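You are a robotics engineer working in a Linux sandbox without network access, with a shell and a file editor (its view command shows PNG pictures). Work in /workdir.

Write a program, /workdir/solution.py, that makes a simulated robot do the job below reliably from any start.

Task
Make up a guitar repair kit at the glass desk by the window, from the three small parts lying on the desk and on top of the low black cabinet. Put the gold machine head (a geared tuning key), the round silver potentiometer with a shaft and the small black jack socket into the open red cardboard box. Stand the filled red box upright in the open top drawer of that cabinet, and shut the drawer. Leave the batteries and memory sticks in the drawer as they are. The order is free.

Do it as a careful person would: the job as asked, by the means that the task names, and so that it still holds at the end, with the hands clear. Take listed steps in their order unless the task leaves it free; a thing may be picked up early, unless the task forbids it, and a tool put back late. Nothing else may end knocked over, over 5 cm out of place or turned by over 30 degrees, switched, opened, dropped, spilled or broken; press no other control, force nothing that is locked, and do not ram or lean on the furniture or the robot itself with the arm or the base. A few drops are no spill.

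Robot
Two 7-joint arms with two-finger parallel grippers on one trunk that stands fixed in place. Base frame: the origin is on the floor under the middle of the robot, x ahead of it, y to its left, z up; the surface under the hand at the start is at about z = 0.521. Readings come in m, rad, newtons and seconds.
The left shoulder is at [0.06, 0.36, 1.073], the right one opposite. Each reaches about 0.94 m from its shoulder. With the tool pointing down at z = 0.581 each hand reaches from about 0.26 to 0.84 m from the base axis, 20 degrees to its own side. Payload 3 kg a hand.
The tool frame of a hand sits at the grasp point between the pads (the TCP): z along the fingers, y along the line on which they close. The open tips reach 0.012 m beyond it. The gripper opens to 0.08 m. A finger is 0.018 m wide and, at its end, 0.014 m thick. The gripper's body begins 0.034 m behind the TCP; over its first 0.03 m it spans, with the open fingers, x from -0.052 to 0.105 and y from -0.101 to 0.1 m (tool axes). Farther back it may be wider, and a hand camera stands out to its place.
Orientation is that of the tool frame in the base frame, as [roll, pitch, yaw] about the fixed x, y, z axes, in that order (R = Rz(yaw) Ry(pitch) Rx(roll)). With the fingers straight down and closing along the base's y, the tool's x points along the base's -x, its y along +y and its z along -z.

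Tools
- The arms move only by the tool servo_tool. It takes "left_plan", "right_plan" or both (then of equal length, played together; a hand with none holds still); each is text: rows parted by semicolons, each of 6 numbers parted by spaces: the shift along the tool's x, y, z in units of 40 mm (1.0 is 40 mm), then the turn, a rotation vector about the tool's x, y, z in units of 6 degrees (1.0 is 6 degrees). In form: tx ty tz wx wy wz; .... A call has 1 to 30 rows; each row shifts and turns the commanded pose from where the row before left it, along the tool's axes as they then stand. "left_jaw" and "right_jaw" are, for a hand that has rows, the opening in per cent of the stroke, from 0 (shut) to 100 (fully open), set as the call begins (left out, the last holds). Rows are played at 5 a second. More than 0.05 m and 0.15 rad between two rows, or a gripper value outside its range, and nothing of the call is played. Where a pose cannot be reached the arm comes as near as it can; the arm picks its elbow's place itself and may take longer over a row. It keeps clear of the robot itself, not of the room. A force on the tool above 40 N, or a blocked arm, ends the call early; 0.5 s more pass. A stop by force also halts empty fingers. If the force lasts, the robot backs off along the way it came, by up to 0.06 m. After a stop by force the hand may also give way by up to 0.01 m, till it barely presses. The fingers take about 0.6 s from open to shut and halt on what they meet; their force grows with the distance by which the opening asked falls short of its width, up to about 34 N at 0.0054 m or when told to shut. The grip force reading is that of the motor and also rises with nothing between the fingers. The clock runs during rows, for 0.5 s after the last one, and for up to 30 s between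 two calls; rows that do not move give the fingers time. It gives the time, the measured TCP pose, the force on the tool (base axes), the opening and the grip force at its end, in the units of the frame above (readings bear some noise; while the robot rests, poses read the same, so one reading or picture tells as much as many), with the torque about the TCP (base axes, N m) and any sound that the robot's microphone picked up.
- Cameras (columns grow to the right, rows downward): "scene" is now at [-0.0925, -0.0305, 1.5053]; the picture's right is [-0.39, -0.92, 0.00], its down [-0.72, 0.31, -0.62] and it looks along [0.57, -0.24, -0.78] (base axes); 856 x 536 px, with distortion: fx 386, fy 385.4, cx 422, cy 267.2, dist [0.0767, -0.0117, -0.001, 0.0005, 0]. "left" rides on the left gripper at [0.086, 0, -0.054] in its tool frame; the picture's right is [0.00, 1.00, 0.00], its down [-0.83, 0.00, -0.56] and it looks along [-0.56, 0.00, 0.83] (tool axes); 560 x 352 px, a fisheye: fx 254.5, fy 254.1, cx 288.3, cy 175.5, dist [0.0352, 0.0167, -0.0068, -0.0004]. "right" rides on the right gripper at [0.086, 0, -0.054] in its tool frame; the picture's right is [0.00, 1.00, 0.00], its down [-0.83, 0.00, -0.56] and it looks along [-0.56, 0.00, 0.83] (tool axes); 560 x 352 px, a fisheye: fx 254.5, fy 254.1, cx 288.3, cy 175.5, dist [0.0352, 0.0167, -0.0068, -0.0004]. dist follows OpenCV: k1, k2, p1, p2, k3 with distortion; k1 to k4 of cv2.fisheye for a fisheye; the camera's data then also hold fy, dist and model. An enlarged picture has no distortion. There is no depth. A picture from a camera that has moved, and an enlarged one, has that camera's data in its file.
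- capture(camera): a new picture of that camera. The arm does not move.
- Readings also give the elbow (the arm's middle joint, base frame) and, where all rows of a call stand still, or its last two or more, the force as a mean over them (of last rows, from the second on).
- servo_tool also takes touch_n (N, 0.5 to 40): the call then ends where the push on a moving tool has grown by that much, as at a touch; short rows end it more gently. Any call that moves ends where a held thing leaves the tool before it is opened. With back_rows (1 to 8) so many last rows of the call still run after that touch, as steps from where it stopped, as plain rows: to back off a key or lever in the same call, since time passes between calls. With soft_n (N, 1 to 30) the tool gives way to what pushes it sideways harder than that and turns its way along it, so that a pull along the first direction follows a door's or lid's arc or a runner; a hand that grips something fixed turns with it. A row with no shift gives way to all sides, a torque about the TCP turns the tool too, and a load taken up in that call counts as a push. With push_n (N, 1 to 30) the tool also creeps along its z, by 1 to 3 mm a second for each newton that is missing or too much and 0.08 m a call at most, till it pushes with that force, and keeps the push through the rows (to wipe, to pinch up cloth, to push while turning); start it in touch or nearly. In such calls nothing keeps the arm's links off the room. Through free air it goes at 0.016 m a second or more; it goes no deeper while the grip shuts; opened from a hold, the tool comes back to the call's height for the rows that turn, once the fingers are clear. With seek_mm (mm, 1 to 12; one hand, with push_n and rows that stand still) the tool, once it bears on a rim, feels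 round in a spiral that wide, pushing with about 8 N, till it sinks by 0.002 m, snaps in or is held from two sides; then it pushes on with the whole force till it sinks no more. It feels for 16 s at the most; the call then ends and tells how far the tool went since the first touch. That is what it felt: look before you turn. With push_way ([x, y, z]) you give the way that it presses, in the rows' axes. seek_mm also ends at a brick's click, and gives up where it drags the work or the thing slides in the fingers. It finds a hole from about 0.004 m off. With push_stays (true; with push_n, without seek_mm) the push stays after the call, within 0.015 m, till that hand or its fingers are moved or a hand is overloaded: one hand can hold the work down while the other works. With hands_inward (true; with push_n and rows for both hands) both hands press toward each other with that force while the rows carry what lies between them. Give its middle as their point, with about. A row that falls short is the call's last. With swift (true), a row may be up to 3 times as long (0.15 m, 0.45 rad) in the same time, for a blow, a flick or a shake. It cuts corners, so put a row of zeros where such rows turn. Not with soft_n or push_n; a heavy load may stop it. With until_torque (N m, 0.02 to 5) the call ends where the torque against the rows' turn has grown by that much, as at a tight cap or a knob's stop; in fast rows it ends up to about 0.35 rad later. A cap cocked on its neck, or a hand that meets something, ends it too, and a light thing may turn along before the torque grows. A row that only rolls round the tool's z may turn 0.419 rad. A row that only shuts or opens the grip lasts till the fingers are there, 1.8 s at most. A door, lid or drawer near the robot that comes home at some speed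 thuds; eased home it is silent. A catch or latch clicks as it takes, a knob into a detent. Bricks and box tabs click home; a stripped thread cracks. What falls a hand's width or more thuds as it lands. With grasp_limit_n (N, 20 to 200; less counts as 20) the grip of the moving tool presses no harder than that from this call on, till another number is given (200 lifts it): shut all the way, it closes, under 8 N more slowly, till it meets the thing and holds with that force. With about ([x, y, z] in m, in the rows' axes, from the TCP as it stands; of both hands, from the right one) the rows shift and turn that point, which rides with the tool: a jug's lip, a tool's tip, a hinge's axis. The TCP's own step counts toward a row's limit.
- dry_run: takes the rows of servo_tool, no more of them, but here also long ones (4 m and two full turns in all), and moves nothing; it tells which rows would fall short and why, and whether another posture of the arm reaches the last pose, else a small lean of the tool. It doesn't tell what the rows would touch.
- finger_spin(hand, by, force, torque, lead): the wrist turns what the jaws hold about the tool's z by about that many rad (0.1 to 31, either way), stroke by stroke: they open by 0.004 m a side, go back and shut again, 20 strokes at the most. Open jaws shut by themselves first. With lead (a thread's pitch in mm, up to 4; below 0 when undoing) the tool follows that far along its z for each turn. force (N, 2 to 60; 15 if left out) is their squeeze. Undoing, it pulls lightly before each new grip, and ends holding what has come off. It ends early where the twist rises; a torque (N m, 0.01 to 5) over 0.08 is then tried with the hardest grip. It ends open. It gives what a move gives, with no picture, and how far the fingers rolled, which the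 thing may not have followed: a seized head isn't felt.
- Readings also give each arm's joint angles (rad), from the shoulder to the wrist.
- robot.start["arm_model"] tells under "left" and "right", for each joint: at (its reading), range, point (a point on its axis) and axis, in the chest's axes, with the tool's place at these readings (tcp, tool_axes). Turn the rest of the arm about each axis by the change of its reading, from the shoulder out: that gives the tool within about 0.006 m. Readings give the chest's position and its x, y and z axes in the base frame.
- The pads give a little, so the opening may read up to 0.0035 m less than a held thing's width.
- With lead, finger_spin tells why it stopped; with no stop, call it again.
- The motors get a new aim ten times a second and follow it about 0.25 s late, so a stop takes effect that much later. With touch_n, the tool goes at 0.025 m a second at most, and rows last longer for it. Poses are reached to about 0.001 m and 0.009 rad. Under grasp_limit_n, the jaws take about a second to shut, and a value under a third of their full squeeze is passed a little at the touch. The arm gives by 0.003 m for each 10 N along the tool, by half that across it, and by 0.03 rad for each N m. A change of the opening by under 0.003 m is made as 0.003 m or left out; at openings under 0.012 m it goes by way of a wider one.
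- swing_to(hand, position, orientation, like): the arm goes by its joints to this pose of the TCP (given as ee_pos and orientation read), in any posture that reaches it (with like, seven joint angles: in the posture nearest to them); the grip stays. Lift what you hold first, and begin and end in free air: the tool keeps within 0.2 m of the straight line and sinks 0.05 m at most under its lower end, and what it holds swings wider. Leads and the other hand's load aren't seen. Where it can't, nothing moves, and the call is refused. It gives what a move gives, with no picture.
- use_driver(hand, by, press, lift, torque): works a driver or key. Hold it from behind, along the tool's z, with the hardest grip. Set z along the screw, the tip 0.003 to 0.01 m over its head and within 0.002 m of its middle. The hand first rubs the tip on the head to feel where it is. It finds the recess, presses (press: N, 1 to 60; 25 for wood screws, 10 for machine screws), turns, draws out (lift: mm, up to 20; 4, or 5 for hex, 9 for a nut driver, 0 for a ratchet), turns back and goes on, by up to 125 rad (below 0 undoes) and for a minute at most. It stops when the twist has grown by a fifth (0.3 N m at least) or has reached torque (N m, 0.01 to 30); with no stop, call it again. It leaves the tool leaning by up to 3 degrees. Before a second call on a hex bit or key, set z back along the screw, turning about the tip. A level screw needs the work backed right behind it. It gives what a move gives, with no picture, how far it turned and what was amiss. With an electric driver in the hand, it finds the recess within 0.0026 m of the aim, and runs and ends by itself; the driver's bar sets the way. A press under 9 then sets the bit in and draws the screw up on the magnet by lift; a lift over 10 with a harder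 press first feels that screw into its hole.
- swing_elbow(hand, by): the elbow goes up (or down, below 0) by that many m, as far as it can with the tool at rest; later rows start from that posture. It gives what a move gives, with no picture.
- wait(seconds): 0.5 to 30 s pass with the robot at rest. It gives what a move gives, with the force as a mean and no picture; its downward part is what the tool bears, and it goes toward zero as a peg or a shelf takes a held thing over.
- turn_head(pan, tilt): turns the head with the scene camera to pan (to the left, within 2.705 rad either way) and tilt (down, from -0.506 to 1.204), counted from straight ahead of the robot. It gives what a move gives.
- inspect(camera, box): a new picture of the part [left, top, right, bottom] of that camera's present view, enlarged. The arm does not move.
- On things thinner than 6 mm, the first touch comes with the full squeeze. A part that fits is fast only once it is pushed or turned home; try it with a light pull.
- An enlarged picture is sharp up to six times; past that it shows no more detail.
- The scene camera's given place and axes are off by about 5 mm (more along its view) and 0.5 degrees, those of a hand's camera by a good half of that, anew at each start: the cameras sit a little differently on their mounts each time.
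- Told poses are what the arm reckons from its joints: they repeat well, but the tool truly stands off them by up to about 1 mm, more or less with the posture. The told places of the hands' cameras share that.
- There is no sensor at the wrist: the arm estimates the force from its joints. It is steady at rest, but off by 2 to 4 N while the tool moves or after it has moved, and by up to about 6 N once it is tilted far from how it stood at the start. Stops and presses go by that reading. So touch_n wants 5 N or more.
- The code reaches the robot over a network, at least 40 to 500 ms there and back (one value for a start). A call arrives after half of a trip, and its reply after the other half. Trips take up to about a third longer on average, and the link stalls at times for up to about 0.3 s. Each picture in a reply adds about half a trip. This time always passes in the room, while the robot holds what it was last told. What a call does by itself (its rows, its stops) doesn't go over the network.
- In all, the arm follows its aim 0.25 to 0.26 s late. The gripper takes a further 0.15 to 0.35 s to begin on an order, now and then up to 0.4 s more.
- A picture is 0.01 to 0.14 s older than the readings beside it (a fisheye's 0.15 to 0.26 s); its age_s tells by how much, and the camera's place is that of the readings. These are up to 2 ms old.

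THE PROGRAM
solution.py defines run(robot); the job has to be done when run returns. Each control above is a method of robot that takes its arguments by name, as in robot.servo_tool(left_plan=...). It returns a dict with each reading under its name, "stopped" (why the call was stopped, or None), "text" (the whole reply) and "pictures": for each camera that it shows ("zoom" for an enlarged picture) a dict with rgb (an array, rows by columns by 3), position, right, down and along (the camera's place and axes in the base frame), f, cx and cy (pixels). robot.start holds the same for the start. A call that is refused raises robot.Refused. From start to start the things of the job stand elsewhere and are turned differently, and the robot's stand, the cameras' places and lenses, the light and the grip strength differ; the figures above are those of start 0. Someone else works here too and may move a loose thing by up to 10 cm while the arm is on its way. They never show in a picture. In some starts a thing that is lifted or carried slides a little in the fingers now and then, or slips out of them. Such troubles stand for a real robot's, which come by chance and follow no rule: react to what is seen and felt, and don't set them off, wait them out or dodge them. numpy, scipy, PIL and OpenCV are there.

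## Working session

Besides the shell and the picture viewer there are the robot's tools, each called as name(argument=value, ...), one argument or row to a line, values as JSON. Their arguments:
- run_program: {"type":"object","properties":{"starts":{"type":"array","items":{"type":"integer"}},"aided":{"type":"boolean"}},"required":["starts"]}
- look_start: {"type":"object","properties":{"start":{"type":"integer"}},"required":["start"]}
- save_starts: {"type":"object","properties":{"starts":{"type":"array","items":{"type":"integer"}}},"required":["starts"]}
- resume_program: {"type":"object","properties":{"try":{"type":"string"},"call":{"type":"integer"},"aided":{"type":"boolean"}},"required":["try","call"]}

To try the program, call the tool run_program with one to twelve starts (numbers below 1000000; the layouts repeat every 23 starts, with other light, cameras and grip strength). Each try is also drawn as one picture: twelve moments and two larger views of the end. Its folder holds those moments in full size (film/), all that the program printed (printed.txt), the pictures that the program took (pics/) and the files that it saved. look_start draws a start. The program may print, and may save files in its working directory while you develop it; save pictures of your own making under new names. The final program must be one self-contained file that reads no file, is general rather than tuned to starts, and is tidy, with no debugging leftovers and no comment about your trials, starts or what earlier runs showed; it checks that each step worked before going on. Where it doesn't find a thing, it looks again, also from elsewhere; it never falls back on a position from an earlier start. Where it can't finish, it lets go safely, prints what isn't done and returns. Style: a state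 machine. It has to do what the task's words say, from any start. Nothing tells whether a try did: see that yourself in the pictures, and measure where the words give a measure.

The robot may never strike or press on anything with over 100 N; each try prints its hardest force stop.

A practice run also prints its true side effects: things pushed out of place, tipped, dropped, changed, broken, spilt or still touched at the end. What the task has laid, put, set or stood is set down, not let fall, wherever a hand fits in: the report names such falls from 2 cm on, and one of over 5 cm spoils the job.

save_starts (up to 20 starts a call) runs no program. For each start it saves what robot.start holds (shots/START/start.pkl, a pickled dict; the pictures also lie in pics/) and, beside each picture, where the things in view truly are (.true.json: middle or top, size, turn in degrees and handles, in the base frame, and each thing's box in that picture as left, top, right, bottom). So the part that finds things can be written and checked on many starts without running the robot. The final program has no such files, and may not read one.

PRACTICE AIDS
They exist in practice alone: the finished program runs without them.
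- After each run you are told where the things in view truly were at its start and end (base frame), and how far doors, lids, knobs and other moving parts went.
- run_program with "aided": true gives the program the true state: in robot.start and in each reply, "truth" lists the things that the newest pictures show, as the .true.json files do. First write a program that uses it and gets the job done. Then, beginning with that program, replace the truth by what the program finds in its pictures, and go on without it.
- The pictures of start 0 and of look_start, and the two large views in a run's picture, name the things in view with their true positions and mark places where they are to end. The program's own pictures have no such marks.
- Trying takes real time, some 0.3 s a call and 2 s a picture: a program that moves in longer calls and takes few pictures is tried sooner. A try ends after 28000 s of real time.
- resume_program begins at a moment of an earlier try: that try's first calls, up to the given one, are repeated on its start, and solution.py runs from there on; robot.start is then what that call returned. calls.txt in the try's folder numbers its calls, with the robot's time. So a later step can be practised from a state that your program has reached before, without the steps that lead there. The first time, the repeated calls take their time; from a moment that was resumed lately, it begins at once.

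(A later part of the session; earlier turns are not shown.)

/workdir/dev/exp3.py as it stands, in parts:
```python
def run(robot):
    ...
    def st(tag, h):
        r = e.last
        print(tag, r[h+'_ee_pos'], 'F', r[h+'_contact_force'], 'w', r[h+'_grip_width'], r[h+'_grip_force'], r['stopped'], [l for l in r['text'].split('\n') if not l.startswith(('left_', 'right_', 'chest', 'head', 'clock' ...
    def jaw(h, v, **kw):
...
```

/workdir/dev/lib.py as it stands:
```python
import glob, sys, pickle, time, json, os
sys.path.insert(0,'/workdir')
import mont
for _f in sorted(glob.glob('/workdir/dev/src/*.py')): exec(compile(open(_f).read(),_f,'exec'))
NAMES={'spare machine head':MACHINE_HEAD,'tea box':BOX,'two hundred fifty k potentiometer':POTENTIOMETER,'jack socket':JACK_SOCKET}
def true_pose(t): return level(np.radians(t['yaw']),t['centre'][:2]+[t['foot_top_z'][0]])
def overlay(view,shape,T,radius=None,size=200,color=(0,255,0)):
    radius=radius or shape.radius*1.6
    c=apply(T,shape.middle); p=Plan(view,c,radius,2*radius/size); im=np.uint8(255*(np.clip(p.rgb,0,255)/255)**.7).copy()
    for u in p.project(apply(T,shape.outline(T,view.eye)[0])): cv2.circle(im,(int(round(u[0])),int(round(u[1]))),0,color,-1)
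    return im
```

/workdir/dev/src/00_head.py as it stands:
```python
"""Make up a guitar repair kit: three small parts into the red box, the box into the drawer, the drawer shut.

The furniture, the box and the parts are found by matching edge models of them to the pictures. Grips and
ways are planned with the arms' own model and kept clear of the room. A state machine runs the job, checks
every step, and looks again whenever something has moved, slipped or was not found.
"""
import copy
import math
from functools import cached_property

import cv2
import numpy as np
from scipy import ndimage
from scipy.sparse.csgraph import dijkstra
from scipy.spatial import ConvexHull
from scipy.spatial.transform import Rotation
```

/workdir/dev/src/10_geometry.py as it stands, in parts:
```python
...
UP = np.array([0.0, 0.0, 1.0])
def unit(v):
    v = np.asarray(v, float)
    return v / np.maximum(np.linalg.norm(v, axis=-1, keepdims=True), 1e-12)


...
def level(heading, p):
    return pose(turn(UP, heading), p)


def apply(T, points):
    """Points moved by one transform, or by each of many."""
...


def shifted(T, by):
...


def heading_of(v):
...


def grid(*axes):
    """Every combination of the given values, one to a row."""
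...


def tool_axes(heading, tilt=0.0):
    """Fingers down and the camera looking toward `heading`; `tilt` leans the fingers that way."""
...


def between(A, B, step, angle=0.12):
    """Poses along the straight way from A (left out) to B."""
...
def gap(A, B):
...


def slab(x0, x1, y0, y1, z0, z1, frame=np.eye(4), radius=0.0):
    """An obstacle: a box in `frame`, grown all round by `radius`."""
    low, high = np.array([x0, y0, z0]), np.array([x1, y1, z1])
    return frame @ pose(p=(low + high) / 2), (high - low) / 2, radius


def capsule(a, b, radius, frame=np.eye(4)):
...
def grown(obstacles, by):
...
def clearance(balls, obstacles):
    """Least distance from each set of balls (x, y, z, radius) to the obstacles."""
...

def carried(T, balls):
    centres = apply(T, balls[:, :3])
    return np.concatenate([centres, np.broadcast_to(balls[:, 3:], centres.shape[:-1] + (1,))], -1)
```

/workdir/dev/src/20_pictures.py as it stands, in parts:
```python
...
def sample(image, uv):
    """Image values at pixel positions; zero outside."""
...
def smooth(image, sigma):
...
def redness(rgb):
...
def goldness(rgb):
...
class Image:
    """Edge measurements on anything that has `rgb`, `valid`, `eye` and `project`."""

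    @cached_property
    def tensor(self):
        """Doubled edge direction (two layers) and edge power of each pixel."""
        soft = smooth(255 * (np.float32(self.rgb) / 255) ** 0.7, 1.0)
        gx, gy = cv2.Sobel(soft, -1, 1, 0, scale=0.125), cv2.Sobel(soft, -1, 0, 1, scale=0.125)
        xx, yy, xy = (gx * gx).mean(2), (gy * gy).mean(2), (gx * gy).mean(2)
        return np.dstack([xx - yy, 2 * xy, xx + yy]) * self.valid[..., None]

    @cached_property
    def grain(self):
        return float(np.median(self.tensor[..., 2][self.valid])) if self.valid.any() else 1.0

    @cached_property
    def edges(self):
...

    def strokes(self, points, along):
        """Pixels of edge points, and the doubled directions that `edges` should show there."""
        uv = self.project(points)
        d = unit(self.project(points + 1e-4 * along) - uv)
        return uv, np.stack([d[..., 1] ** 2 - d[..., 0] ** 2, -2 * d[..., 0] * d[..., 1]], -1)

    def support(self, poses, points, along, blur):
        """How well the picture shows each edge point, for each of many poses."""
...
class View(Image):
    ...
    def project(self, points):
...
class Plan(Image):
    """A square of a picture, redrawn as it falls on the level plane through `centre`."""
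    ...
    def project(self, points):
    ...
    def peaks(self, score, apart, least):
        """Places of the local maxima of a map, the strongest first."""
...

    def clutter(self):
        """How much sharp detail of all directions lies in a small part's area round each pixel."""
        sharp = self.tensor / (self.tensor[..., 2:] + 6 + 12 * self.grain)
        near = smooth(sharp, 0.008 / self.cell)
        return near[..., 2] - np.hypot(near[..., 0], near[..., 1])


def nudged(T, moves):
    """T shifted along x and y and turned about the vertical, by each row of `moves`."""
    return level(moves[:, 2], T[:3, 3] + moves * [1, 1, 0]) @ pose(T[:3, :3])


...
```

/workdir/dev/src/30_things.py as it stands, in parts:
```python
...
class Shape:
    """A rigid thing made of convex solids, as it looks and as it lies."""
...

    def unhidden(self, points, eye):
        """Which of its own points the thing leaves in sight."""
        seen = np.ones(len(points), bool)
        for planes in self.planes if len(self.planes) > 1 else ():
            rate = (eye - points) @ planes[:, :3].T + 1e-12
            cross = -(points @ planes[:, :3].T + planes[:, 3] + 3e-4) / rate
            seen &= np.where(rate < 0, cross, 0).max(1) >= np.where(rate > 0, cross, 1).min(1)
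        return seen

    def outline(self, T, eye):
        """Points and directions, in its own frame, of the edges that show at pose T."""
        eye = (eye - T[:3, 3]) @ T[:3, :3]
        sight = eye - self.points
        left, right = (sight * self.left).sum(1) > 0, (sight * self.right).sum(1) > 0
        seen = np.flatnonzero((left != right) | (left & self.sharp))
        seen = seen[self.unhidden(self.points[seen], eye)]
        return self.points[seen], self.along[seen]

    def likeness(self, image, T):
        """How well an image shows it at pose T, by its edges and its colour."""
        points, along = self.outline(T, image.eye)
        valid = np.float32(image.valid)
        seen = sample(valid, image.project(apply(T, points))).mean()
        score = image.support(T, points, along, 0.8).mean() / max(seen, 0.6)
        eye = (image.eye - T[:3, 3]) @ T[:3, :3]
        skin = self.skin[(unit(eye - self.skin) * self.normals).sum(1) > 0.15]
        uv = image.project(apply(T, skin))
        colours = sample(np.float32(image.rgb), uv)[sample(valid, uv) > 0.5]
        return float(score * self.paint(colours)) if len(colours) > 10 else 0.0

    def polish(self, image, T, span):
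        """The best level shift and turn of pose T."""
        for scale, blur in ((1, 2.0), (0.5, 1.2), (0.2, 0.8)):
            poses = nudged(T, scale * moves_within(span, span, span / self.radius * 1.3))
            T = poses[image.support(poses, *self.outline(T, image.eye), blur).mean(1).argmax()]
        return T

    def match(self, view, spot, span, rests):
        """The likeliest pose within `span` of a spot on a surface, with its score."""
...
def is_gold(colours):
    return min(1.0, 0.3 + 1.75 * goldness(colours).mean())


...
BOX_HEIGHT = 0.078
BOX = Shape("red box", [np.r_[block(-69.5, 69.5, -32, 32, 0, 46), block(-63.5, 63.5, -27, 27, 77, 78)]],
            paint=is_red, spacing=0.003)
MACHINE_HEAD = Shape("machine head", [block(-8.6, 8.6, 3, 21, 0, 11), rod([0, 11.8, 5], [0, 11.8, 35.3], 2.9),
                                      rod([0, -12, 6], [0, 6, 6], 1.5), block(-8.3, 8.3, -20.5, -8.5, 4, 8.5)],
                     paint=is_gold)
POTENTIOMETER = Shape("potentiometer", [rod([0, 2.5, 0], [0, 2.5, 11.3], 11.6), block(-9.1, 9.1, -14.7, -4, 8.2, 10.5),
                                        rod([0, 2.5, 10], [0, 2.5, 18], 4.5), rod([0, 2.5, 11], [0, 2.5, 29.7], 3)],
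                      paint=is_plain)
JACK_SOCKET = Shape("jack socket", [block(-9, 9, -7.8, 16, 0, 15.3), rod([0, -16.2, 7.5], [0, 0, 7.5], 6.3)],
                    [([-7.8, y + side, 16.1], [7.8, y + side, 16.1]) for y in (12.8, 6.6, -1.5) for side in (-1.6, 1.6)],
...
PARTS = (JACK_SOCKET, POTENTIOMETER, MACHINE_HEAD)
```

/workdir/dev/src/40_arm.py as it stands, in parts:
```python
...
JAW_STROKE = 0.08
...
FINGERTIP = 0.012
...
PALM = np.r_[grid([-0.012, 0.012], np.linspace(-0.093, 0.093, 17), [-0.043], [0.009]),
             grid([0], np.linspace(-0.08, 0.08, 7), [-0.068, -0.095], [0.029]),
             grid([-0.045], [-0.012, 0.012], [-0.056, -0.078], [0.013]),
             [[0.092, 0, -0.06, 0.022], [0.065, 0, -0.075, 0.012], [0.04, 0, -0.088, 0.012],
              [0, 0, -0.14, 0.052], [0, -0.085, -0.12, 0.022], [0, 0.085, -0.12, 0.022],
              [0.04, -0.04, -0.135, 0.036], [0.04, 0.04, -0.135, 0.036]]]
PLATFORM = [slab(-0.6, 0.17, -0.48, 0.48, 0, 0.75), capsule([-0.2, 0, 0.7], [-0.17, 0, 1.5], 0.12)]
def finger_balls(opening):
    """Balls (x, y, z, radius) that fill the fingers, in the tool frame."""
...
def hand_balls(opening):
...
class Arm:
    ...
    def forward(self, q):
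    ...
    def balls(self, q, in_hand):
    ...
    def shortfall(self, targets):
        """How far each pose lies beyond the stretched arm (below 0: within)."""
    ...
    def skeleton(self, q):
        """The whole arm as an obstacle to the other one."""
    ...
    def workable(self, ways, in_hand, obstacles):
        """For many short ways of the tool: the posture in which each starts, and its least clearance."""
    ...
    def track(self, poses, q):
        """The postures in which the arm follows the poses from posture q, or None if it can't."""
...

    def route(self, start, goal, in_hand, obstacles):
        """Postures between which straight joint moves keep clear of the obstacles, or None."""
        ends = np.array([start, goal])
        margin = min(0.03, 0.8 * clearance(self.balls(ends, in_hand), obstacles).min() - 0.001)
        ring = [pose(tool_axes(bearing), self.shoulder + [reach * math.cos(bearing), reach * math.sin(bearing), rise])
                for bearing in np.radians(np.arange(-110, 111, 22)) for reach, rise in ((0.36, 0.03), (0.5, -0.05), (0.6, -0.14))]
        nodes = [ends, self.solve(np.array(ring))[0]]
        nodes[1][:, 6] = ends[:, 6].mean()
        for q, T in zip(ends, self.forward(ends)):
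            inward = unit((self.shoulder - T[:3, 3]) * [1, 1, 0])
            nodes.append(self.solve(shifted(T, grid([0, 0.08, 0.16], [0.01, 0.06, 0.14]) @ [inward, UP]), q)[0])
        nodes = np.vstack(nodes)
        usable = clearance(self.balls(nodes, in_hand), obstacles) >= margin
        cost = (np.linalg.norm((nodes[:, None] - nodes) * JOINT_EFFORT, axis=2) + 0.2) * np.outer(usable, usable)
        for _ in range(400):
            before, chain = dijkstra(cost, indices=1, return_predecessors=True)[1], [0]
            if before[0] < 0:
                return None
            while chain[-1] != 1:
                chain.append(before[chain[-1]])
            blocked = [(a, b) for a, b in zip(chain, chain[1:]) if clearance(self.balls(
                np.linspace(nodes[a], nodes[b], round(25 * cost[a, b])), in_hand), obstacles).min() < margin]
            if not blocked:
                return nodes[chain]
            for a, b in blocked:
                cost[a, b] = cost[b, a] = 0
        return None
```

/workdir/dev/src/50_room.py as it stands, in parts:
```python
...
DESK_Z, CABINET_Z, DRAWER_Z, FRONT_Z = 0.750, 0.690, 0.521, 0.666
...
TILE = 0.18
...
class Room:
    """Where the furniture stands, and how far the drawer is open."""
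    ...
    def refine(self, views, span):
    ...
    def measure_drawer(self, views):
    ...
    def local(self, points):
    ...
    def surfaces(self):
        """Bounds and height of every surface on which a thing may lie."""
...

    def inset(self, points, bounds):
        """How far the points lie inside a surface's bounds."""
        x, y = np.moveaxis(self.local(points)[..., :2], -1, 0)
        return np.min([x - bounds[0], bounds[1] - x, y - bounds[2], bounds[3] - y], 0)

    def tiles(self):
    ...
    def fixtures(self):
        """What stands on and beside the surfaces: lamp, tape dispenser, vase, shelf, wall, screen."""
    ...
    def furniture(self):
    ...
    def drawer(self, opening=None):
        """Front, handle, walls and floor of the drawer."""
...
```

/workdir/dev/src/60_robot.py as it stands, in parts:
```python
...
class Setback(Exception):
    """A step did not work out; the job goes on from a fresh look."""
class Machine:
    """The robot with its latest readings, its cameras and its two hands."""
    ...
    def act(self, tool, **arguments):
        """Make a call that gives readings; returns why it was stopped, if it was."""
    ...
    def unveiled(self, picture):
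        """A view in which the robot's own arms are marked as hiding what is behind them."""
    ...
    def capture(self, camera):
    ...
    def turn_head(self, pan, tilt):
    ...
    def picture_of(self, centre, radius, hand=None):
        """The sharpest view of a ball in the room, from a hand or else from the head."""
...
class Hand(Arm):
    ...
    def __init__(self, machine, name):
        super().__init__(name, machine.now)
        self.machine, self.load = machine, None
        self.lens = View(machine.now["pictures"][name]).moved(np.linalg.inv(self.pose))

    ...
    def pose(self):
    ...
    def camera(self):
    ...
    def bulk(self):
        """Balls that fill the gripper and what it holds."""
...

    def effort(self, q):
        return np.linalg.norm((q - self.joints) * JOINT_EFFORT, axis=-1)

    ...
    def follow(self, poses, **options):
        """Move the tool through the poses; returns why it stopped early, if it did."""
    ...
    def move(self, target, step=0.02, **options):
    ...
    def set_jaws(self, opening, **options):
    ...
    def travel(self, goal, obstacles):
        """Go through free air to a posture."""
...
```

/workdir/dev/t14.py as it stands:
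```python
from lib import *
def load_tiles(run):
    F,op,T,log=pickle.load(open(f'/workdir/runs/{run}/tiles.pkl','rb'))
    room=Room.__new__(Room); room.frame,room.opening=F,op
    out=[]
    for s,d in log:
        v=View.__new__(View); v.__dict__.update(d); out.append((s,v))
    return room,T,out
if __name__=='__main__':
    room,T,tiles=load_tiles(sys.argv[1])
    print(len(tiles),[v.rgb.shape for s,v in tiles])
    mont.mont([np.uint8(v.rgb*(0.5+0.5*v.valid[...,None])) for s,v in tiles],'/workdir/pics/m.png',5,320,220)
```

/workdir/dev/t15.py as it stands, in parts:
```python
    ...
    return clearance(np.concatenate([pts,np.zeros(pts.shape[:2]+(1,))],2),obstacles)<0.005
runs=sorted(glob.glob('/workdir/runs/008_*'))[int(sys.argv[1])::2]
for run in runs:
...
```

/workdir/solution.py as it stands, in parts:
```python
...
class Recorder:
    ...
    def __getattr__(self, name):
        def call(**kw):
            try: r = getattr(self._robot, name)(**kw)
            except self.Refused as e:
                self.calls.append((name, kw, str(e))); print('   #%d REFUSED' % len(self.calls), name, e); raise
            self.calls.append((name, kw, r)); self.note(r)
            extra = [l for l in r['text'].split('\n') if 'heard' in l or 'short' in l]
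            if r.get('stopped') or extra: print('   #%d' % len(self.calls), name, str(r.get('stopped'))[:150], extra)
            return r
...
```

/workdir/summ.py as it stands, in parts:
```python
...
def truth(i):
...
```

```bash
cd /workdir/dev; export OMP_NUM_THREADS=1 OPENBLAS_NUM_THREADS=1; python - <<'E'
p='/workdir/dev/src/20_pictures.py'; s=open(p).read()
old=s[s.index("    def clutter(self):"):s.index("def nudged")]
new='''    def clutter(self):
        """How much more sharp detail of all directions lies on a small part's area than round it."""
        near = smooth(self.sharp, 0.008 / self.cell)
        return near[..., 2] - np.hypot(near[..., 0], near[..., 1]) - 0.7 * smooth(self.sharp[..., 2], 0.025 / self.cell)


'''
s=s.replace(old,new)
s=s.replace('''    def strokes(self''','''    @cached_property
    def sharp(self):
        """The tensor, near 1 on strong and crisp edges and near 0 on faint or soft ones."""
        return self.tensor / (self.tensor[..., 2:] + 6 + 12 * self.grain)

    def strokes(self''')
open(p,'w').write(s)
p='/workdir/dev/src/30_things.py'; s=open(p).read()
old=s[s.index("    def likeness("):s.index("    def polish(")]
new='''    def likeness(self, image, T):
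        """How well an image shows it at pose T: by crisp edges, by its colour and by calm surroundings."""
        points, along = self.outline(T, image.eye)
        valid = np.float32(image.valid)
        seen = sample(valid, image.project(apply(T, points))).mean()
        crisp = (image.support(T, points, along, 0.8) - image.support(T, points, along, 7)).mean() / max(seen, 0.6)
        eye = (image.eye - T[:3, 3]) @ T[:3, :3]
        uv = image.project(apply(T, self.skin[(unit(eye - self.skin) * self.normals).sum(1) > 0.15]))
        colours = sample(np.float32(image.rgb), uv)[sample(valid, uv) > 0.5]
        if len(colours) < 10:
            return 0.0
        figure = cv2.fillConvexPoly(np.ones(valid.shape, np.uint8), cv2.convexHull(np.int32(uv)), 0)
        away, detail = cv2.distanceTransform(figure, cv2.DIST_L2, 3), image.sharp[..., 2]
        busy = detail[(away > 7) & (away < 33)].mean() / max(detail[away < 3].mean(), 0.01)
        return float(max(crisp, 0) * self.paint(colours) * np.clip(1.2 - busy, 0.3, 1))

'''
s=s.replace(old,new)
s=s.replace("return min(1.0, 0.3 + 1.75 * goldness(colours).mean())","return min(1.4, 0.3 + 2.5 * goldness(colours).mean())")
open(p,'w').write(s)
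E
cat > t16.py <<'E'
from t14 import *
INV={v:k for k,v in NAMES.items()}
def blocked(eye,spots,obstacles):
    s=np.linspace(0.015,0.6,60)[:,None]
    pts=spots[:,None]+unit(eye-spots)[:,None]*s
    return clearance(np.concatenate([pts,np.zeros(pts.shape[:2]+(1,))],2),obstacles)<0.005
runs=sorted(glob.glob('/workdir/runs/008_*'))[int(sys.argv[1])::2]
for run in runs:
    room,T,tiles=load_tiles(run.split('/')[-1]); out=[]; false=[]; t0=time.time()
    B=true_pose(T['tea box']); box=[slab(-.07,.07,-.033,.033,0,.078,B)]
    for k,(centre,v) in enumerate(tiles):
        bounds=[b for b,z in room.surfaces() if abs(z-centre[2])<.01][0]
        plan=Plan(v,centre+.04*UP,TILE,0.003)
        for sp in plan.peaks(smooth(redness(plan.rgb),8),.1,.15)[:2]:
            if room.inset(sp,bounds)<-.02: continue
            sc,P=BOX.match(v,sp-.04*UP,.06,BOX.rests[:1]); d=gap(P,B)
            (out if d<.03 else false).append(('box',round(sc,2),round(d*1000)))
        plan=Plan(v,centre+.008*UP,TILE,0.0008); cl=plan.clutter()
        spots=plan.peaks(cl,0.04,0.12)
        if not len(spots): continue
        spots=spots[(room.inset(spots,bounds)>0)&~blocked(v.eye,spots,room.fixtures()+room.furniture()+room.drawer()+box)][:4]
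        for rank,sp in enumerate(spots):
            c=cl[tuple(np.int32(plan.project(sp).round())[::-1])]
            for p in PARTS:
                sc,P=p.match(v,sp-.008*UP,.028,p.rests[:1]); M=true_pose(T[INV[p]]) if INV[p] in T else np.eye(4)
                if gap(P,M)<.025: out.append((p.name[:4],round(sc,2),'c%.2f'%c,rank,round(gap(P,M)*1000),round(np.degrees(heading_of((np.linalg.inv(M)@P)[:,0])))))
                else: false.append((p.name[:4],round(sc,2),'c%.2f'%c))
    print(run[-7:],round(time.time()-t0),' '.join(str(o).replace(' ','').replace("'",'') for o in out),'| false',len(false),sorted(false,key=lambda o:-o[1])[:2],flush=True)
E
(python t16.py 0 > o0.txt & python t16.py 1 > o1.txt; wait); cat o0.txt o1.txt
```

```text
_start1 22 (box,0.21,4) (box,0.27,5) (pote,0.25,c0.39,0,1,0) (jack,0.11,c0.28,1,1,-1) (box,0.25,4) (mach,0.2,c0.39,0,2,0) | false 42 [('pote', 0.1, 'c0.28'), ('pote', 0.08, 'c0.23')]
start14 21 (box,0.19,18) (pote,0.22,c0.23,1,17,2) (jack,0.28,c0.38,0,22,0) (mach,0.3,c0.40,0,21,1) | false 39 [('jack', 0.16, 'c0.27'), ('jack', 0.15, 'c0.26')]
start16 13 (box,0.26,12) (mach,0.27,c0.30,0,18,1) (mach,0.23,c0.21,0,15,-1) | false 25 [('jack', 0.13, 'c0.25'), ('pote', 0.06, 'c0.25')]
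_start2 20 (box,0.23,9) (pote,0.23,c0.41,0,13,1) (jack,0.19,c0.40,1,11,0) (jack,0.08,c0.22,2,23,-58) (mach,0.3,c0.43,0,12,-2) | false 41 [('jack', 0.1, 'c0.43'), ('pote', 0.09, 'c0.22')]
start22 4 (pote,0.24,c0.37,0,22,-1) (mach,0.29,c0.35,0,21,-1) (mach,0.25,c0.35,0,21,-1) | false 6 [('jack', 0.09, 'c0.37'), ('pote', 0.09, 'c0.35')]
_start6 30 (box,0.2,9) (pote,0.22,c0.35,0,7,1) (jack,0.29,c0.35,1,9,0) (jack,0.29,c0.33,0,8,1) (mach,0.27,c0.27,0,11,2) (mach,0.27,c0.25,1,11,1) (mach,0.25,c0.21,0,11,1) (mach,0.25,c0.19,1,11,1) | false 62 [('jack', 0.1, 'c0.35'), ('pote', 0.09, 'c0.35')]
start11 29 (box,0.28,5) (box,0.24,4) (jack,0.27,c0.38,0,4,1) (pote,0.22,c0.36,1,3,1) (jack,0.2,c0.32,2,10,-179) (pote,0.22,c0.20,3,3,0) (jack,0.29,c0.44,0,5,1) (mach,0.17,c0.38,0,4,-2) (mach,0.19,c0.43,0,5,3) | false 53 [('pote', 0.12, 'c0.38'), ('pote', 0.12, 'c0.32')]
start15 23 (box,0.23,5) (box,0.22,4) (jack,0.25,c0.46,0,6,0) (pote,0.21,c0.42,1,6,-2) (box,0.23,4) (box,0.29,5) (jack,0.28,c0.14,0,6,0) (mach,0.26,c0.28,0,6,-2) (mach,0.24,c0.23,0,6,-2) | false 43 [('pote', 0.11, 'c0.14'), ('pote', 0.1, 'c0.46')]
start19 17 (box,0.2,11) (jack,0.23,c0.41,0,12,0) (jack,0.23,c0.41,0,14,0) (pote,0.23,c0.35,1,17,2) (pote,0.23,c0.40,0,17,3) (mach,0.22,c0.38,0,16,1) | false 31 [('jack', 0.13, 'c0.27'), ('pote', 0.1, 'c0.41')]
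start21 16 (box,0.31,6) (pote,0.28,c0.41,0,6,0) (jack,0.28,c0.34,1,9,1) (jack,0.27,c0.31,0,9,0) (mach,0.2,c0.29,0,3,3) (mach,0.1,c0.21,0,19,93) | false 31 [('jack', 0.16, 'c0.21'), ('jack', 0.08, 'c0.41')]
_start3 18 (box,0.21,11) (pote,0.31,c0.39,0,14,1) (jack,0.25,c0.37,1,17,-1) (jack,0.25,c0.25,3,17,-1) (jack,0.27,c0.39,0,21,-1) (jack,0.27,c0.20,1,21,-1) (mach,0.27,c0.38,0,9,-4) | false 36 [('jack', 0.11, 'c0.39'), ('pote', 0.09, 'c0.39')]
_start8 29 (box,0.26,11) (pote,0.24,c0.38,0,9,-1) (jack,0.27,c0.23,1,9,0) (jack,0.29,c0.38,0,11,0) (mach,0.27,c0.38,0,10,1) (mach,0.28,c0.36,0,11,-1) | false 61 [('pote', 0.11, 'c0.36'), ('jack', 0.1, 'c0.38')]
```

```bash
cd /workdir/dev; python - <<'E'
p='/workdir/dev/src/30_things.py'; s=open(p).read()
old=s[s.index("    def unhidden("):s.index("    def outline(")]
new='''    def crossing(self, starts, ways):
        """Where lines first enter and last leave it, in lengths of their directions."""
        first, last = np.inf, -np.inf
        for planes in self.planes:
            rate = ways @ planes[:, :3].T + 1e-12
            cross = -(starts @ planes[:, :3].T + planes[:, 3] + 3e-4) / rate
            enter, leave = np.where(rate < 0, cross, -np.inf).max(-1), np.where(rate > 0, cross, np.inf).min(-1)
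            first = np.minimum(first, np.where(enter < leave, enter, np.inf))
            last = np.maximum(last, np.where(enter < leave, leave, -np.inf))
        return first, last

'''
s=s.replace(old,new)
s=s.replace("        seen = seen[self.unhidden(self.points[seen], eye)]\n","        seen = seen[self.crossing(self.points[seen], sight[seen])[1] <= 0]\n")
s=s.rstrip('\n')+'''


class Thing:
    """What is known of the box or of a part."""

    def __init__(self, shape):
        self.shape, self.name = shape, shape.name
        self.pose = None
        self.spot = None
        self.rests = shape.rests[:1]
        self.guess = (0.0, None)
        self.empty_spots = []
        self.failed_grips = []
        self.packed = self.given_up = False

    def found_at(self, T):
        self.pose, self.guess = T, (0.0, None)
        self.spot = np.r_[apply(T, self.shape.middle)[:2], apply(T, self.shape.corners)[:, 2].min()]

    def may_have_fallen(self):
        self.pose = None
        self.rests = self.rests if self.shape is BOX else self.shape.rests

    def obstacle(self):
        return slab(*np.c_[self.shape.corners.min(0), self.shape.corners.max(0)].ravel(), self.pose)
'''
open(p,'w').write(s)

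p='/workdir/dev/src/10_geometry.py'; s=open(p).read()
s=s.replace('''def slab(''','''def swivel(A, B):
    """The angle between two orientations, for one pair or many."""
    return np.arccos(np.clip((np.sum(A[..., :3, :3] * B[..., :3, :3], (-1, -2)) - 1) / 2, -1, 1))


def slab(''')
s=s.replace('''def carried(''','''def in_sight(eyes, spots, obstacles):
    """Whether the lines from the spots up to the eyes pass all obstacles."""
    ways = np.atleast_2d(eyes - spots)
    steps = np.minimum(np.linspace(0.02, 0.6, 60), 0.8 * np.linalg.norm(ways, axis=1, keepdims=True))
    points = np.atleast_2d(spots)[:, None] + unit(ways)[:, None] * steps[..., None]
    return clearance(np.insert(points, 3, 0, axis=2), obstacles) > 0.003


def carried(''')
open(p,'w').write(s)

p='/workdir/dev/src/40_arm.py'; s=open(p).read()
s=s.replace('''    def route(self''','''    def carriage(self, q, goal, in_hand, obstacles):
        """Tool poses that take a load from posture q to the goal, level, low and clear; or None."""
        start = self.forward(q)
        for pull, rise in grid([0, 0.07, 0.15], [0, 0.06]):
            top = max(start[2, 3], goal[2, 3]) + rise
            stops = [start] + [shifted(T, pull * unit((self.shoulder - T[:3, 3]) * [1, 1, 0]) + (top - T[2, 3]) * UP)
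                               for T in (start, goal)] + [goal]
            poses = np.vstack([between(A, B, 0.02, 0.1) for A, B in zip(stops, stops[1:])])
            path = self.track(poses, q)
            if path is not None and clearance(self.balls(path[1:], in_hand), obstacles).min() > 0.002:
                return poses
        return None

    def route(self''')
open(p,'w').write(s)

p='/workdir/dev/src/50_room.py'; s=open(p).read()
s=s.replace('''    def inset(self, points, bounds):
        """How far the points lie inside a surface's bounds."""
        x, y = np.moveaxis(self.local(points)[..., :2], -1, 0)
        return np.min([x - bounds[0], bounds[1] - x, y - bounds[2], bounds[3] - y], 0)
''','''    def inset(self, points, height):
        """How far the points lie inside the bounds of the surface at about this height."""
        bounds = min(self.surfaces(), key=lambda surface: abs(surface[1] - height))[0]
        x, y = np.moveaxis(self.local(points)[..., :2], -1, 0)
        return np.min([x - bounds[0], bounds[1] - x, y - bounds[2], bounds[3] - y], 0)

    def under(self, point):
        """The spot below a point on the nearest surface."""
        return np.r_[point[:2], max((z for _, z in self.surfaces()), key=lambda z: self.inset(point, z))]
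''')
open(p,'w').write(s)

p='/workdir/dev/src/60_robot.py'; s=open(p).read()
s=s.replace("self.machine, self.load = machine, None","self.machine, self.load, self.way_out = machine, None, None")
s=s.replace('''    def effort(self''','''    def holds(self):
        return self.load is not None and self.opening > max(0.002, self.load.width - 0.015)

    def effort(self''')
open(p,'w').write(s)
E
cat > src/70_plans.py <<'E'
# ---------------------------------------------------------------- where the tool goes

HOVER = 0.09
FIRM_BITE = 0.004
RIM = (0.060, 0.025)
BOX_WALLS = [slab(-0.07, 0.07, RIM[1], 0.035, 0, BOX_HEIGHT), slab(-0.07, 0.07, -0.035, -RIM[1], 0, BOX_HEIGHT),
             slab(RIM[0], 0.07, -0.035, 0.035, 0, BOX_HEIGHT), slab(-0.07, -RIM[0], -0.035, 0.035, 0, BOX_HEIGHT)]


@dataclass
class Reach:
    """A straight way from a hovering pose down to the pose in which the jaws shut or open."""
    hover: np.ndarray
    pose: np.ndarray
    posture: np.ndarray
    opening: float = JAW_STROKE
    width: float = 0.064
    bite: float = 0.01


class Load:
    """A thing in the hand."""

    def __init__(self, thing, tool, grip):
        self.thing, self.grip, self.width = thing, grip, grip.width
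        self.seat = np.linalg.inv(tool) @ thing.pose
        edge = thing.shape.points
        self.balls = np.insert(apply(self.seat, edge[::len(edge) // 80]), 3, 0.001, axis=1)


def backed(T, distance):
    return T @ pose(p=[0, 0, -distance])


def ranked(hand, hovers, poses, worth, in_hand, obstacles):
    """Those straight ways that the arm can go clear of everything: (index, Reach), the best first."""
    ways = np.stack([hovers, pose(poses[:, :3, :3], (hovers + poses)[:, :3, 3] / 2), poses], 1)
    q, room = hand.workable(ways, in_hand, obstacles)
    order = np.argsort(0.0004 * hand.effort(q) - worth)
    return [(i, Reach(hovers[i], poses[i], q[i])) for i in order if room[i] > 0.002]


def pad_bites(shape, T, axes):
    """Try the pads all over a part, for each orientation of the tool.

    Gives the tool's offsets from the part's middle in its own axes, the widths between the pads, and how
    far inside the pads two squarely opposed contacts lie.
    """
    cell = 0.002
    ticks = np.arange(-16, 17) * cell
    offsets, to_part = grid(ticks, [0], ticks), T[:3, :3].T @ axes
    ends = shape.crossing(shape.middle + offsets @ to_part.transpose(0, 2, 1), to_part[:, None, :, 1])
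    near, far = np.clip(ends, -1, 1).reshape(2, -1, len(ticks), len(ticks))
    low, high = (sign * ndimage.maximum_filter(np.maximum.accumulate(sign * side, 2), (1, 11, 13), mode="nearest")
                 for sign, side in ((-1, near), (1, far)))
    x, z = np.abs(np.meshgrid(ticks[12:21], ticks[11:22], indexing="ij"))
    depth = np.minimum(np.minimum(0.009 - x, 0.7 * (0.01 - z)), 0.007)
    bites = ndimage.grey_dilation(2 * (far - near), structure=depth[None], mode="nearest") - 2 * np.abs(high - low)
    offsets = offsets + (high + low).reshape(len(axes), -1, 1) * [0, 0.5, 0] - [0, 0, FINGERTIP - 0.01]
    return offsets, (high - low).reshape(len(axes), -1), bites.reshape(len(axes), -1)


def part_grip(hand, part, obstacles):
    """The best grip on a part: firm, upright, slim across the box's mouth, and with the part hanging low."""
    shape, T = part.shape, part.pose
    flat = T[:3, np.abs(T[2, :3]).argmin()]
    headings, tilts = grid(heading_of(flat) + np.arange(36) * np.pi / 18, [0, 0.25, 0.5, -0.25, -0.5, -0.7, -0.8, -0.9]).T
    axes, middle = tool_axes(headings, tilts), apply(T, shape.middle)
    offsets, widths, bites = pad_bites(shape, T, axes)
    poses = pose(axes[:, None], middle + offsets @ axes.transpose(0, 2, 1))
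    extent = (apply(T, shape.corners) - middle) @ axes
    top, bottom = (end[:, None] - offsets[..., 2] for end in (extent[..., 2].min(1), extent[..., 2].max(1)))
    lowest = (axes[:, 2] @ hand_balls(0)[:, :3].T - hand_balls(0)[:, 3]).min(1)
    possible = (bites > 0) & (top > -0.03) & (poses[..., 2, 3] + lowest[:, None] > part.spot[2] + 0.0028)
    possible[possible] = hand.shortfall(poses[possible]) < 0
    worth = bites + 0.05 * np.minimum(bottom, 0.044) - 0.02 * np.abs(offsets[..., 0])
    worth -= (0.002 * np.abs(tilts) + 0.1 * np.maximum(np.ptp(extent[..., 0], axis=1) - 0.026, 0))[:, None]
    worth -= sum(0.002 * (swivel(axes, failed)[:, None] < 0.3) for failed in part.failed_grips)
    for opening in (0.056, 0.036):
        usable = np.where(possible & (widths < opening - 0.015), worth, -1)
        turns = np.flatnonzero(usable.max(1) > -1)
        best = turns, usable[turns].argmax(1)
        for i, grip in ranked(hand, backed(poses[best], HOVER), poses[best], worth[best], hand_balls(opening), obstacles):
            return replace(grip, opening=opening, width=widths[best][i], bite=bites[best][i])
    return None


def box_grips(hand, T, obstacles):
    """Grips across the width of the box at pose T, the best first."""
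    headings, tilts, along, height = grid([0, np.pi], np.linspace(-0.6, 0.6, 7), np.linspace(-0.03, 0.03, 5),
                                          [0.051, 0.057, 0.063, 0.069]).T
    holds = pose(tool_axes(headings, tilts), np.c_[along, 0 * along, height])
    free = clearance(carried(holds, PALM), [slab(-0.068, 0.068, -0.03, 0.03, 0, BOX_HEIGHT)]) > 0.005
    worth = -0.005 * np.abs(tilts) - 0.1 * np.abs(along) - 0.15 * height
    poses = T @ holds[free]
    hovers = shifted(backed(poses, 0.03), 0.05 * UP)
    return [grip for _, grip in ranked(hand, hovers, poses, worth[free], hand_balls(JAW_STROKE), obstacles)]


def set_downs(hand, seat, goals, obstacles):
    """Ways of standing the box at the goals when it sits in the hand like this; earlier goals are preferred."""
    poses = goals @ np.linalg.inv(seat)
    ways = ranked(hand, shifted(poses, 0.08 * UP), poses, -0.0001 * np.arange(len(goals)), hand_balls(JAW_STROKE), obstacles)
    return [replace(way, hover=shifted(way.pose, 0.03 * UP)) for _, way in ways]


def drops(hand, box, inside, obstacles):
    """Ways of lowering the held part deep into the box, clear of its walls and of the parts `inside`."""
    load = hand.load
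    opening, hang = hand.opening + 0.008, load.balls[:, 2].max()
    slews = np.radians([0, 15, -15, 30, -30])
    headings, along, across = grid(np.r_[slews + np.pi / 2, slews - np.pi / 2], np.arange(-7, 8) * 0.005, np.arange(-6, 7) * 0.0025).T
    places = pose(tool_axes(headings), np.c_[along, across, np.full_like(along, max(BOX_HEIGHT - 0.03, hang + 0.004))])
    walls = [clearance(carried(places, balls), BOX_WALLS) for balls in (finger_balls(opening), load.balls)]
    middles = apply(places @ load.seat, load.thing.shape.middle[None])[:, 0, :2]
    apart = np.min([np.linalg.norm(middles - other, axis=1) for other in inside] + [0.02 + np.abs(middles[:, 0])], 0)
    worth = np.minimum(np.minimum(*walls), 0.009) + 0.1 * np.add(*walls) + 0.1 * apart
    best = worth.reshape(2 * len(slews), -1).argmax(1) + np.arange(0, len(worth), len(worth) // (2 * len(slews)))
    best = best[np.minimum(*walls)[best] > 0.001]
    poses = box @ places[best]
    hovers = shifted(poses, (BOX_HEIGHT + hang + 0.028 - places[best, 2, 3:]) * UP)
    return [replace(way, opening=opening) for _, way in ranked(hand, hovers, poses, worth[best], hand.bulk(), obstacles)]


def serves(hand, boxes, headings, obstacles):
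    """For many poses of the box: whether the upright hand comes down on it, with reach to spare."""
    spare = shifted(boxes, 0.025 * unit((boxes[:, :3, 3] - hand.shoulder) * [1, 1, 0]))
    ways = spare[:, None, None] @ pose(tool_axes(np.array(headings))[:, None], np.outer([0.14, 0.05], UP))
    return (hand.workable(ways.reshape(-1, 2, 4, 4), hand_balls(0.03), obstacles)[1] > 0.002).reshape(len(boxes), -1).any(1)


def vantage(hand, spot, distance, obstacles, tried):
    """A posture from which the hand's camera looks down on a spot, away from the `tried` eye points."""
    headings, tilts, gazes, ranges = grid(np.arange(12) * np.pi / 6, [0.3, 0, -0.35, -0.7], [0.1, 0.45], [distance, 1.4 * distance]).T
    axes, sights = tool_axes(headings, tilts), tool_axes(headings, tilts + gazes)[:, :, 2]
    eyes = spot - ranges[:, None] * sights
    poses = pose(axes, eyes - axes @ hand.lens.eye)
    q, room = hand.workable(poses[:, None], hand.bulk(), obstacles)
    worth = -np.maximum(sights[:, 2], -0.9) - 0.06 * hand.effort(q) - ranges
    worth -= sum(0.5 * np.exp(-np.linalg.norm(eyes - eye, axis=1) / 0.1) for eye in tried)
    usable = (room > 0.025) & in_sight(eyes, spot, obstacles)
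    return q[np.where(usable, worth, -np.inf).argmax()] if usable.any() else None


def drawer_push(hand, room, obstacles):
    """The shut fingers' way down in front of the drawer, and their pose when it is home; or None."""
    aside, headings, first, last = grid([0.11, -0.1, 0.15, -0.15], [0, np.pi], [0, 0.3], [0.5, 0.65]).T

    def pushing(opening, tilts):
        axes = tool_axes(headings, tilts * np.cos(headings))
        face = 0.002 - opening - 0.009 * np.cos(tilts) - FINGERTIP * np.sin(tilts)
        return room.frame @ pose(axes, np.c_[face, aside, np.full_like(face, FRONT_Z - 0.018)])

    starts = pushing(room.opening + 0.035, last if room.opening < 0.1 else first)
    ends, hovers = pushing(0, last), shifted(starts, 0.09 * UP)
    worth = -0.02 * np.abs(aside) - 0.001 * (first + last + headings)
    for i, way in ranked(hand, hovers, starts, worth, hand_balls(0), obstacles + room.drawer()):
        path = hand.track(np.r_[between(way.hover, way.pose, 0.03), between(way.pose, ends[i], 0.03)], way.posture)
        if path is not None and clearance(hand.balls(path, PALM), obstacles).min() > 0.005:
            return way, ends[i]
    return None
E
cat > src/80_job.py <<'E'
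# ---------------------------------------------------------------- the job

SURE, LIKELY = 0.18, 0.10
MOST_STEPS, MOST_SETBACKS = 80, 16
FILLING, GRIPPING = (np.pi / 2, -np.pi / 2), (0, np.pi)


class Job:
    """The state machine: each state does one step, checks it, and returns the next state."""

    def __init__(self, robot):
        self.machine = Machine(robot)
        self.hands = self.machine.hands
        self.room = None
        self.box, self.parts = Thing(BOX), [Thing(shape) for shape in PARTS]
        self.hand = self.part = None
        self.goals = None
        self.inside = []
        self.stagings = self.setbacks = 0
        self.stowed = self.shut = False

    def run(self):
        state = self.survey
        for _ in range(MOST_STEPS):
            try:
                state = state()
            except (Setback, self.machine.robot.Refused) as trouble:
                print(f"{state.__name__}: {trouble}")
                self.setbacks += 1
                state = self.recover if self.setbacks < MOST_SETBACKS else None
            if state is None:
                break
        self.finish()

    # ---- states

    def survey(self):
        """Find the furniture, then take the arms out of the head's view."""
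        views = [self.machine.unveiled(picture) for picture in self.machine.robot.start["pictures"].values()]
        room = Room(views)
        pan, tilt = self.machine.now["head pan, tilt"]
        for offsets in ((-0.4, 0.4), (-1.0, 1.0)):
            if room.lead < 1.2:
                views += [self.machine.turn_head(pan + offset, 0.85) for offset in offsets]
                room = Room(views)
        if room.lead < 0.4:
            print("The desk and the cabinet were not found.")
            return None
        self.room = room
        return self.search

    def search(self):
        """Look for what is missing: where it last was, all over with the head, then with the hands."""
        tried = []
        for thing in self.missing():
            if thing.spot is not None and thing.pose is None:
                self.scan_by_hand(thing.spot, tried)
        for by_hand in (False, True, True):
            if not self.missing():
                break
            if not by_hand:
                self.park(*self.hands)
            for spot in self.tiles_by_promise():
                if self.missing():
                    self.scan_by_hand(spot, tried) if by_hand else self.scan(self.machine.picture_of(spot, TILE), spot)
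            for thing in self.missing():
                if thing.guess[0] > LIKELY:
                    thing.found_at(thing.guess[1])
                elif by_hand:
                    thing.may_have_fallen()
        for thing in self.missing():
            print(f"The {thing.name} was not found.")
            thing.given_up = True
        return self.choose

    def choose(self):
        """Decide on the next step, and on the hand for it."""
        if self.missing():
            return self.search
        if self.box.given_up:
            return None
        loose = [part for part in self.parts if not part.packed and not part.given_up]
        self.stowed = abs(self.box.spot[2] - DRAWER_Z) < 0.01 and self.in_drawer(self.box.pose)
        if self.stowed and not loose:
            return self.shut_drawer
        scenery = self.scenery(self.box)
        fillers = [hand for hand in self.hands if serves(hand, self.box.pose[None], FILLING, scenery)[0]]
        takers = [min(self.hands, key=lambda hand: max(np.linalg.norm(part.spot - hand.shoulder), 0.85) - 0.01 * (hand in fillers)
                      + 0.001 * np.linalg.norm(part.spot - hand.shoulder)) for part in loose]
        porters = [hand for hand in self.nearest_hands(self.drawer_places()[0, :3, 3])
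                   if serves(hand, self.drawer_places()[:6], GRIPPING, scenery).any()]
        if not porters:
            raise Setback("no hand reaches into the drawer")
        ready = [hand for hand in porters if box_grips(hand, self.box.pose, scenery)]
        needs = [(hand, FILLING) for hand in self.hands if hand in takers] + [((ready or porters)[0], GRIPPING)]
        next_ready = takers[0] in fillers if loose else bool(ready)
        if not next_ready or (self.stagings == 0 and not (ready and set(takers) <= set(fillers))):
            self.goals = self.staging_places(needs)
            if not len(self.goals):
                self.goals = self.staging_places([(takers[0], FILLING)] if loose else needs)
            return self.stage_box
        if loose:
            self.part, self.hand = loose[0], takers[0]
            return self.pick_part
        self.hand = ready[0]
        return self.stow_box

    def stage_box(self):
        """Stand the box where every hand that needs it can work over it."""
        self.stagings += 1
        self.move_box(self.nearest_hands(self.box.spot)[0], self.goals)
        return self.choose

    def pick_part(self):
        hand, part = self.hand, self.part
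        grip = self.hover_over(hand, part, lambda: part_grip(hand, part, self.obstacles(hand, part)))
        self.take(hand, part, grip)
        if grip.bite < FIRM_BITE and hand.shortfall(grip.pose) > -0.01:
            return self.draw_nearer
        self.haul(hand, between(hand.pose, backed(grip.pose, 0.04), 0.008))
        hand.way_out = None
        return self.put_part

    def draw_nearer(self):
        """Bring a part that only the fingertips reach closer, to take it anew."""
        hand, part = self.hand, self.part
        inward = 0.04 * unit((hand.shoulder - part.spot) * [1, 1, 0])
        raised = shifted(hand.pose, 0.002 * UP)
        hand.follow(np.r_[raised[None], between(raised, shifted(raised, inward), 0.004)], touch_n=10)
        self.set_down(hand, shifted(hand.pose, -0.002 * UP), hand.opening + 0.02)
        return self.choose

    def put_part(self):
        """Carry the part over the box, lower it in, and let go once the box is seen to be round it."""
        hand, part, box = self.hand, self.part, self.box
        ways = drops(hand, box.pose, self.inside, self.obstacles(hand, box))
        for _ in range(4):
            self.carry(hand, ways)
            self.look_at(box, hand)
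            ways = drops(hand, box.pose, self.inside, self.obstacles(hand, box))
            near = [way for way in ways[:3] if self.is_at(hand, way.hover)]
            if near:
                break
        else:
            raise Setback("the box does not stay in place")
        way = near[0]
        self.haul(hand, between(hand.pose, way.hover, 0.005))
        hand.way_out = way.hover
        hand.move(way.pose, 0.005, touch_n=6)
        in_box = np.linalg.inv(box.pose) @ hand.pose
        self.check_load(hand)
        if in_box[2, 3] > BOX_HEIGHT - 0.005:
            raise Setback(f"the {part.name} caught on the rim of the box")
        before = box.pose
        self.look_at(box, hand)
        if gap(before, box.pose) > 0.012:
            raise Setback("the box has moved")
        self.inside.append(apply(in_box @ hand.load.seat, part.shape.middle)[:2])
        self.let_go(hand, way.opening)
        part.packed, part.pose = True, None
        self.look_at(box, hand)
        return self.choose

    def stow_box(self):
        self.move_box(self.hand, self.drawer_places())
        return self.choose

    def shut_drawer(self):
        """Push the drawer's front beside the handle with shut fingers, and ease it home."""
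        room = self.room
        for hand in self.nearest_hands(apply(room.frame, [-0.15, 0, FRONT_Z])):
            push = drawer_push(hand, room, self.scenery(self.box, drawer=False))
            if push:
                break
        else:
            raise Setback("no hand can push the drawer")
        way, home = push
        inward = room.frame[:3, 0]
        self.clear_for(hand)
        hand.set_jaws(0)
        hand.travel(way.posture, self.obstacles(hand))
        hand.way_out = way.hover
        hand.move(way.pose, 0.01, touch_n=8)
        if gap(hand.pose, way.pose) > 0.006:
            raise Setback("the fingers met something in front of the drawer")
        stopped = (hand.move(shifted(home, -0.02 * inward), 0.005, touch_n=22)
                   or hand.move(shifted(home, 0.015 * inward), 0.001, touch_n=15))
        short = (home - hand.pose)[:3, 3] @ inward
        hand.way_out = None
        hand.move(shifted(hand.pose, -0.03 * inward), 0.01)
        hand.move(shifted(hand.pose, 0.12 * UP - 0.05 * inward))
        room.opening = max(short, 0)
        self.view_drawer(hand)
        if not stopped or short > 0.012 or room.opening > 0.015:
            raise Setback(f"the drawer is still about {max(short, room.opening):.3f} m open")
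        self.shut = True
        return None

    def recover(self):
        """Set down what is held, and draw the hands back."""
        for hand in self.hands:
            if hand.holds():
                self.put_back(hand)
            elif hand.way_out is not None:
                self.let_go(hand, hand.opening)
        return self.shut_drawer if self.stowed and self.room.opening < 0.2 else self.choose

    def finish(self):
        """Leave the hands empty and clear, and tell what is not done."""
        try:
            if self.room:
                self.recover()
                self.park(*self.hands)
        except (Setback, self.machine.robot.Refused) as trouble:
            print(f"finish: {trouble}")
        undone = [f"the {part.name} is not known to be in the box" for part in self.parts if not part.packed]
        undone += ["the box is not in the drawer"] * (not self.stowed) + ["the drawer is not shut"] * (not self.shut)
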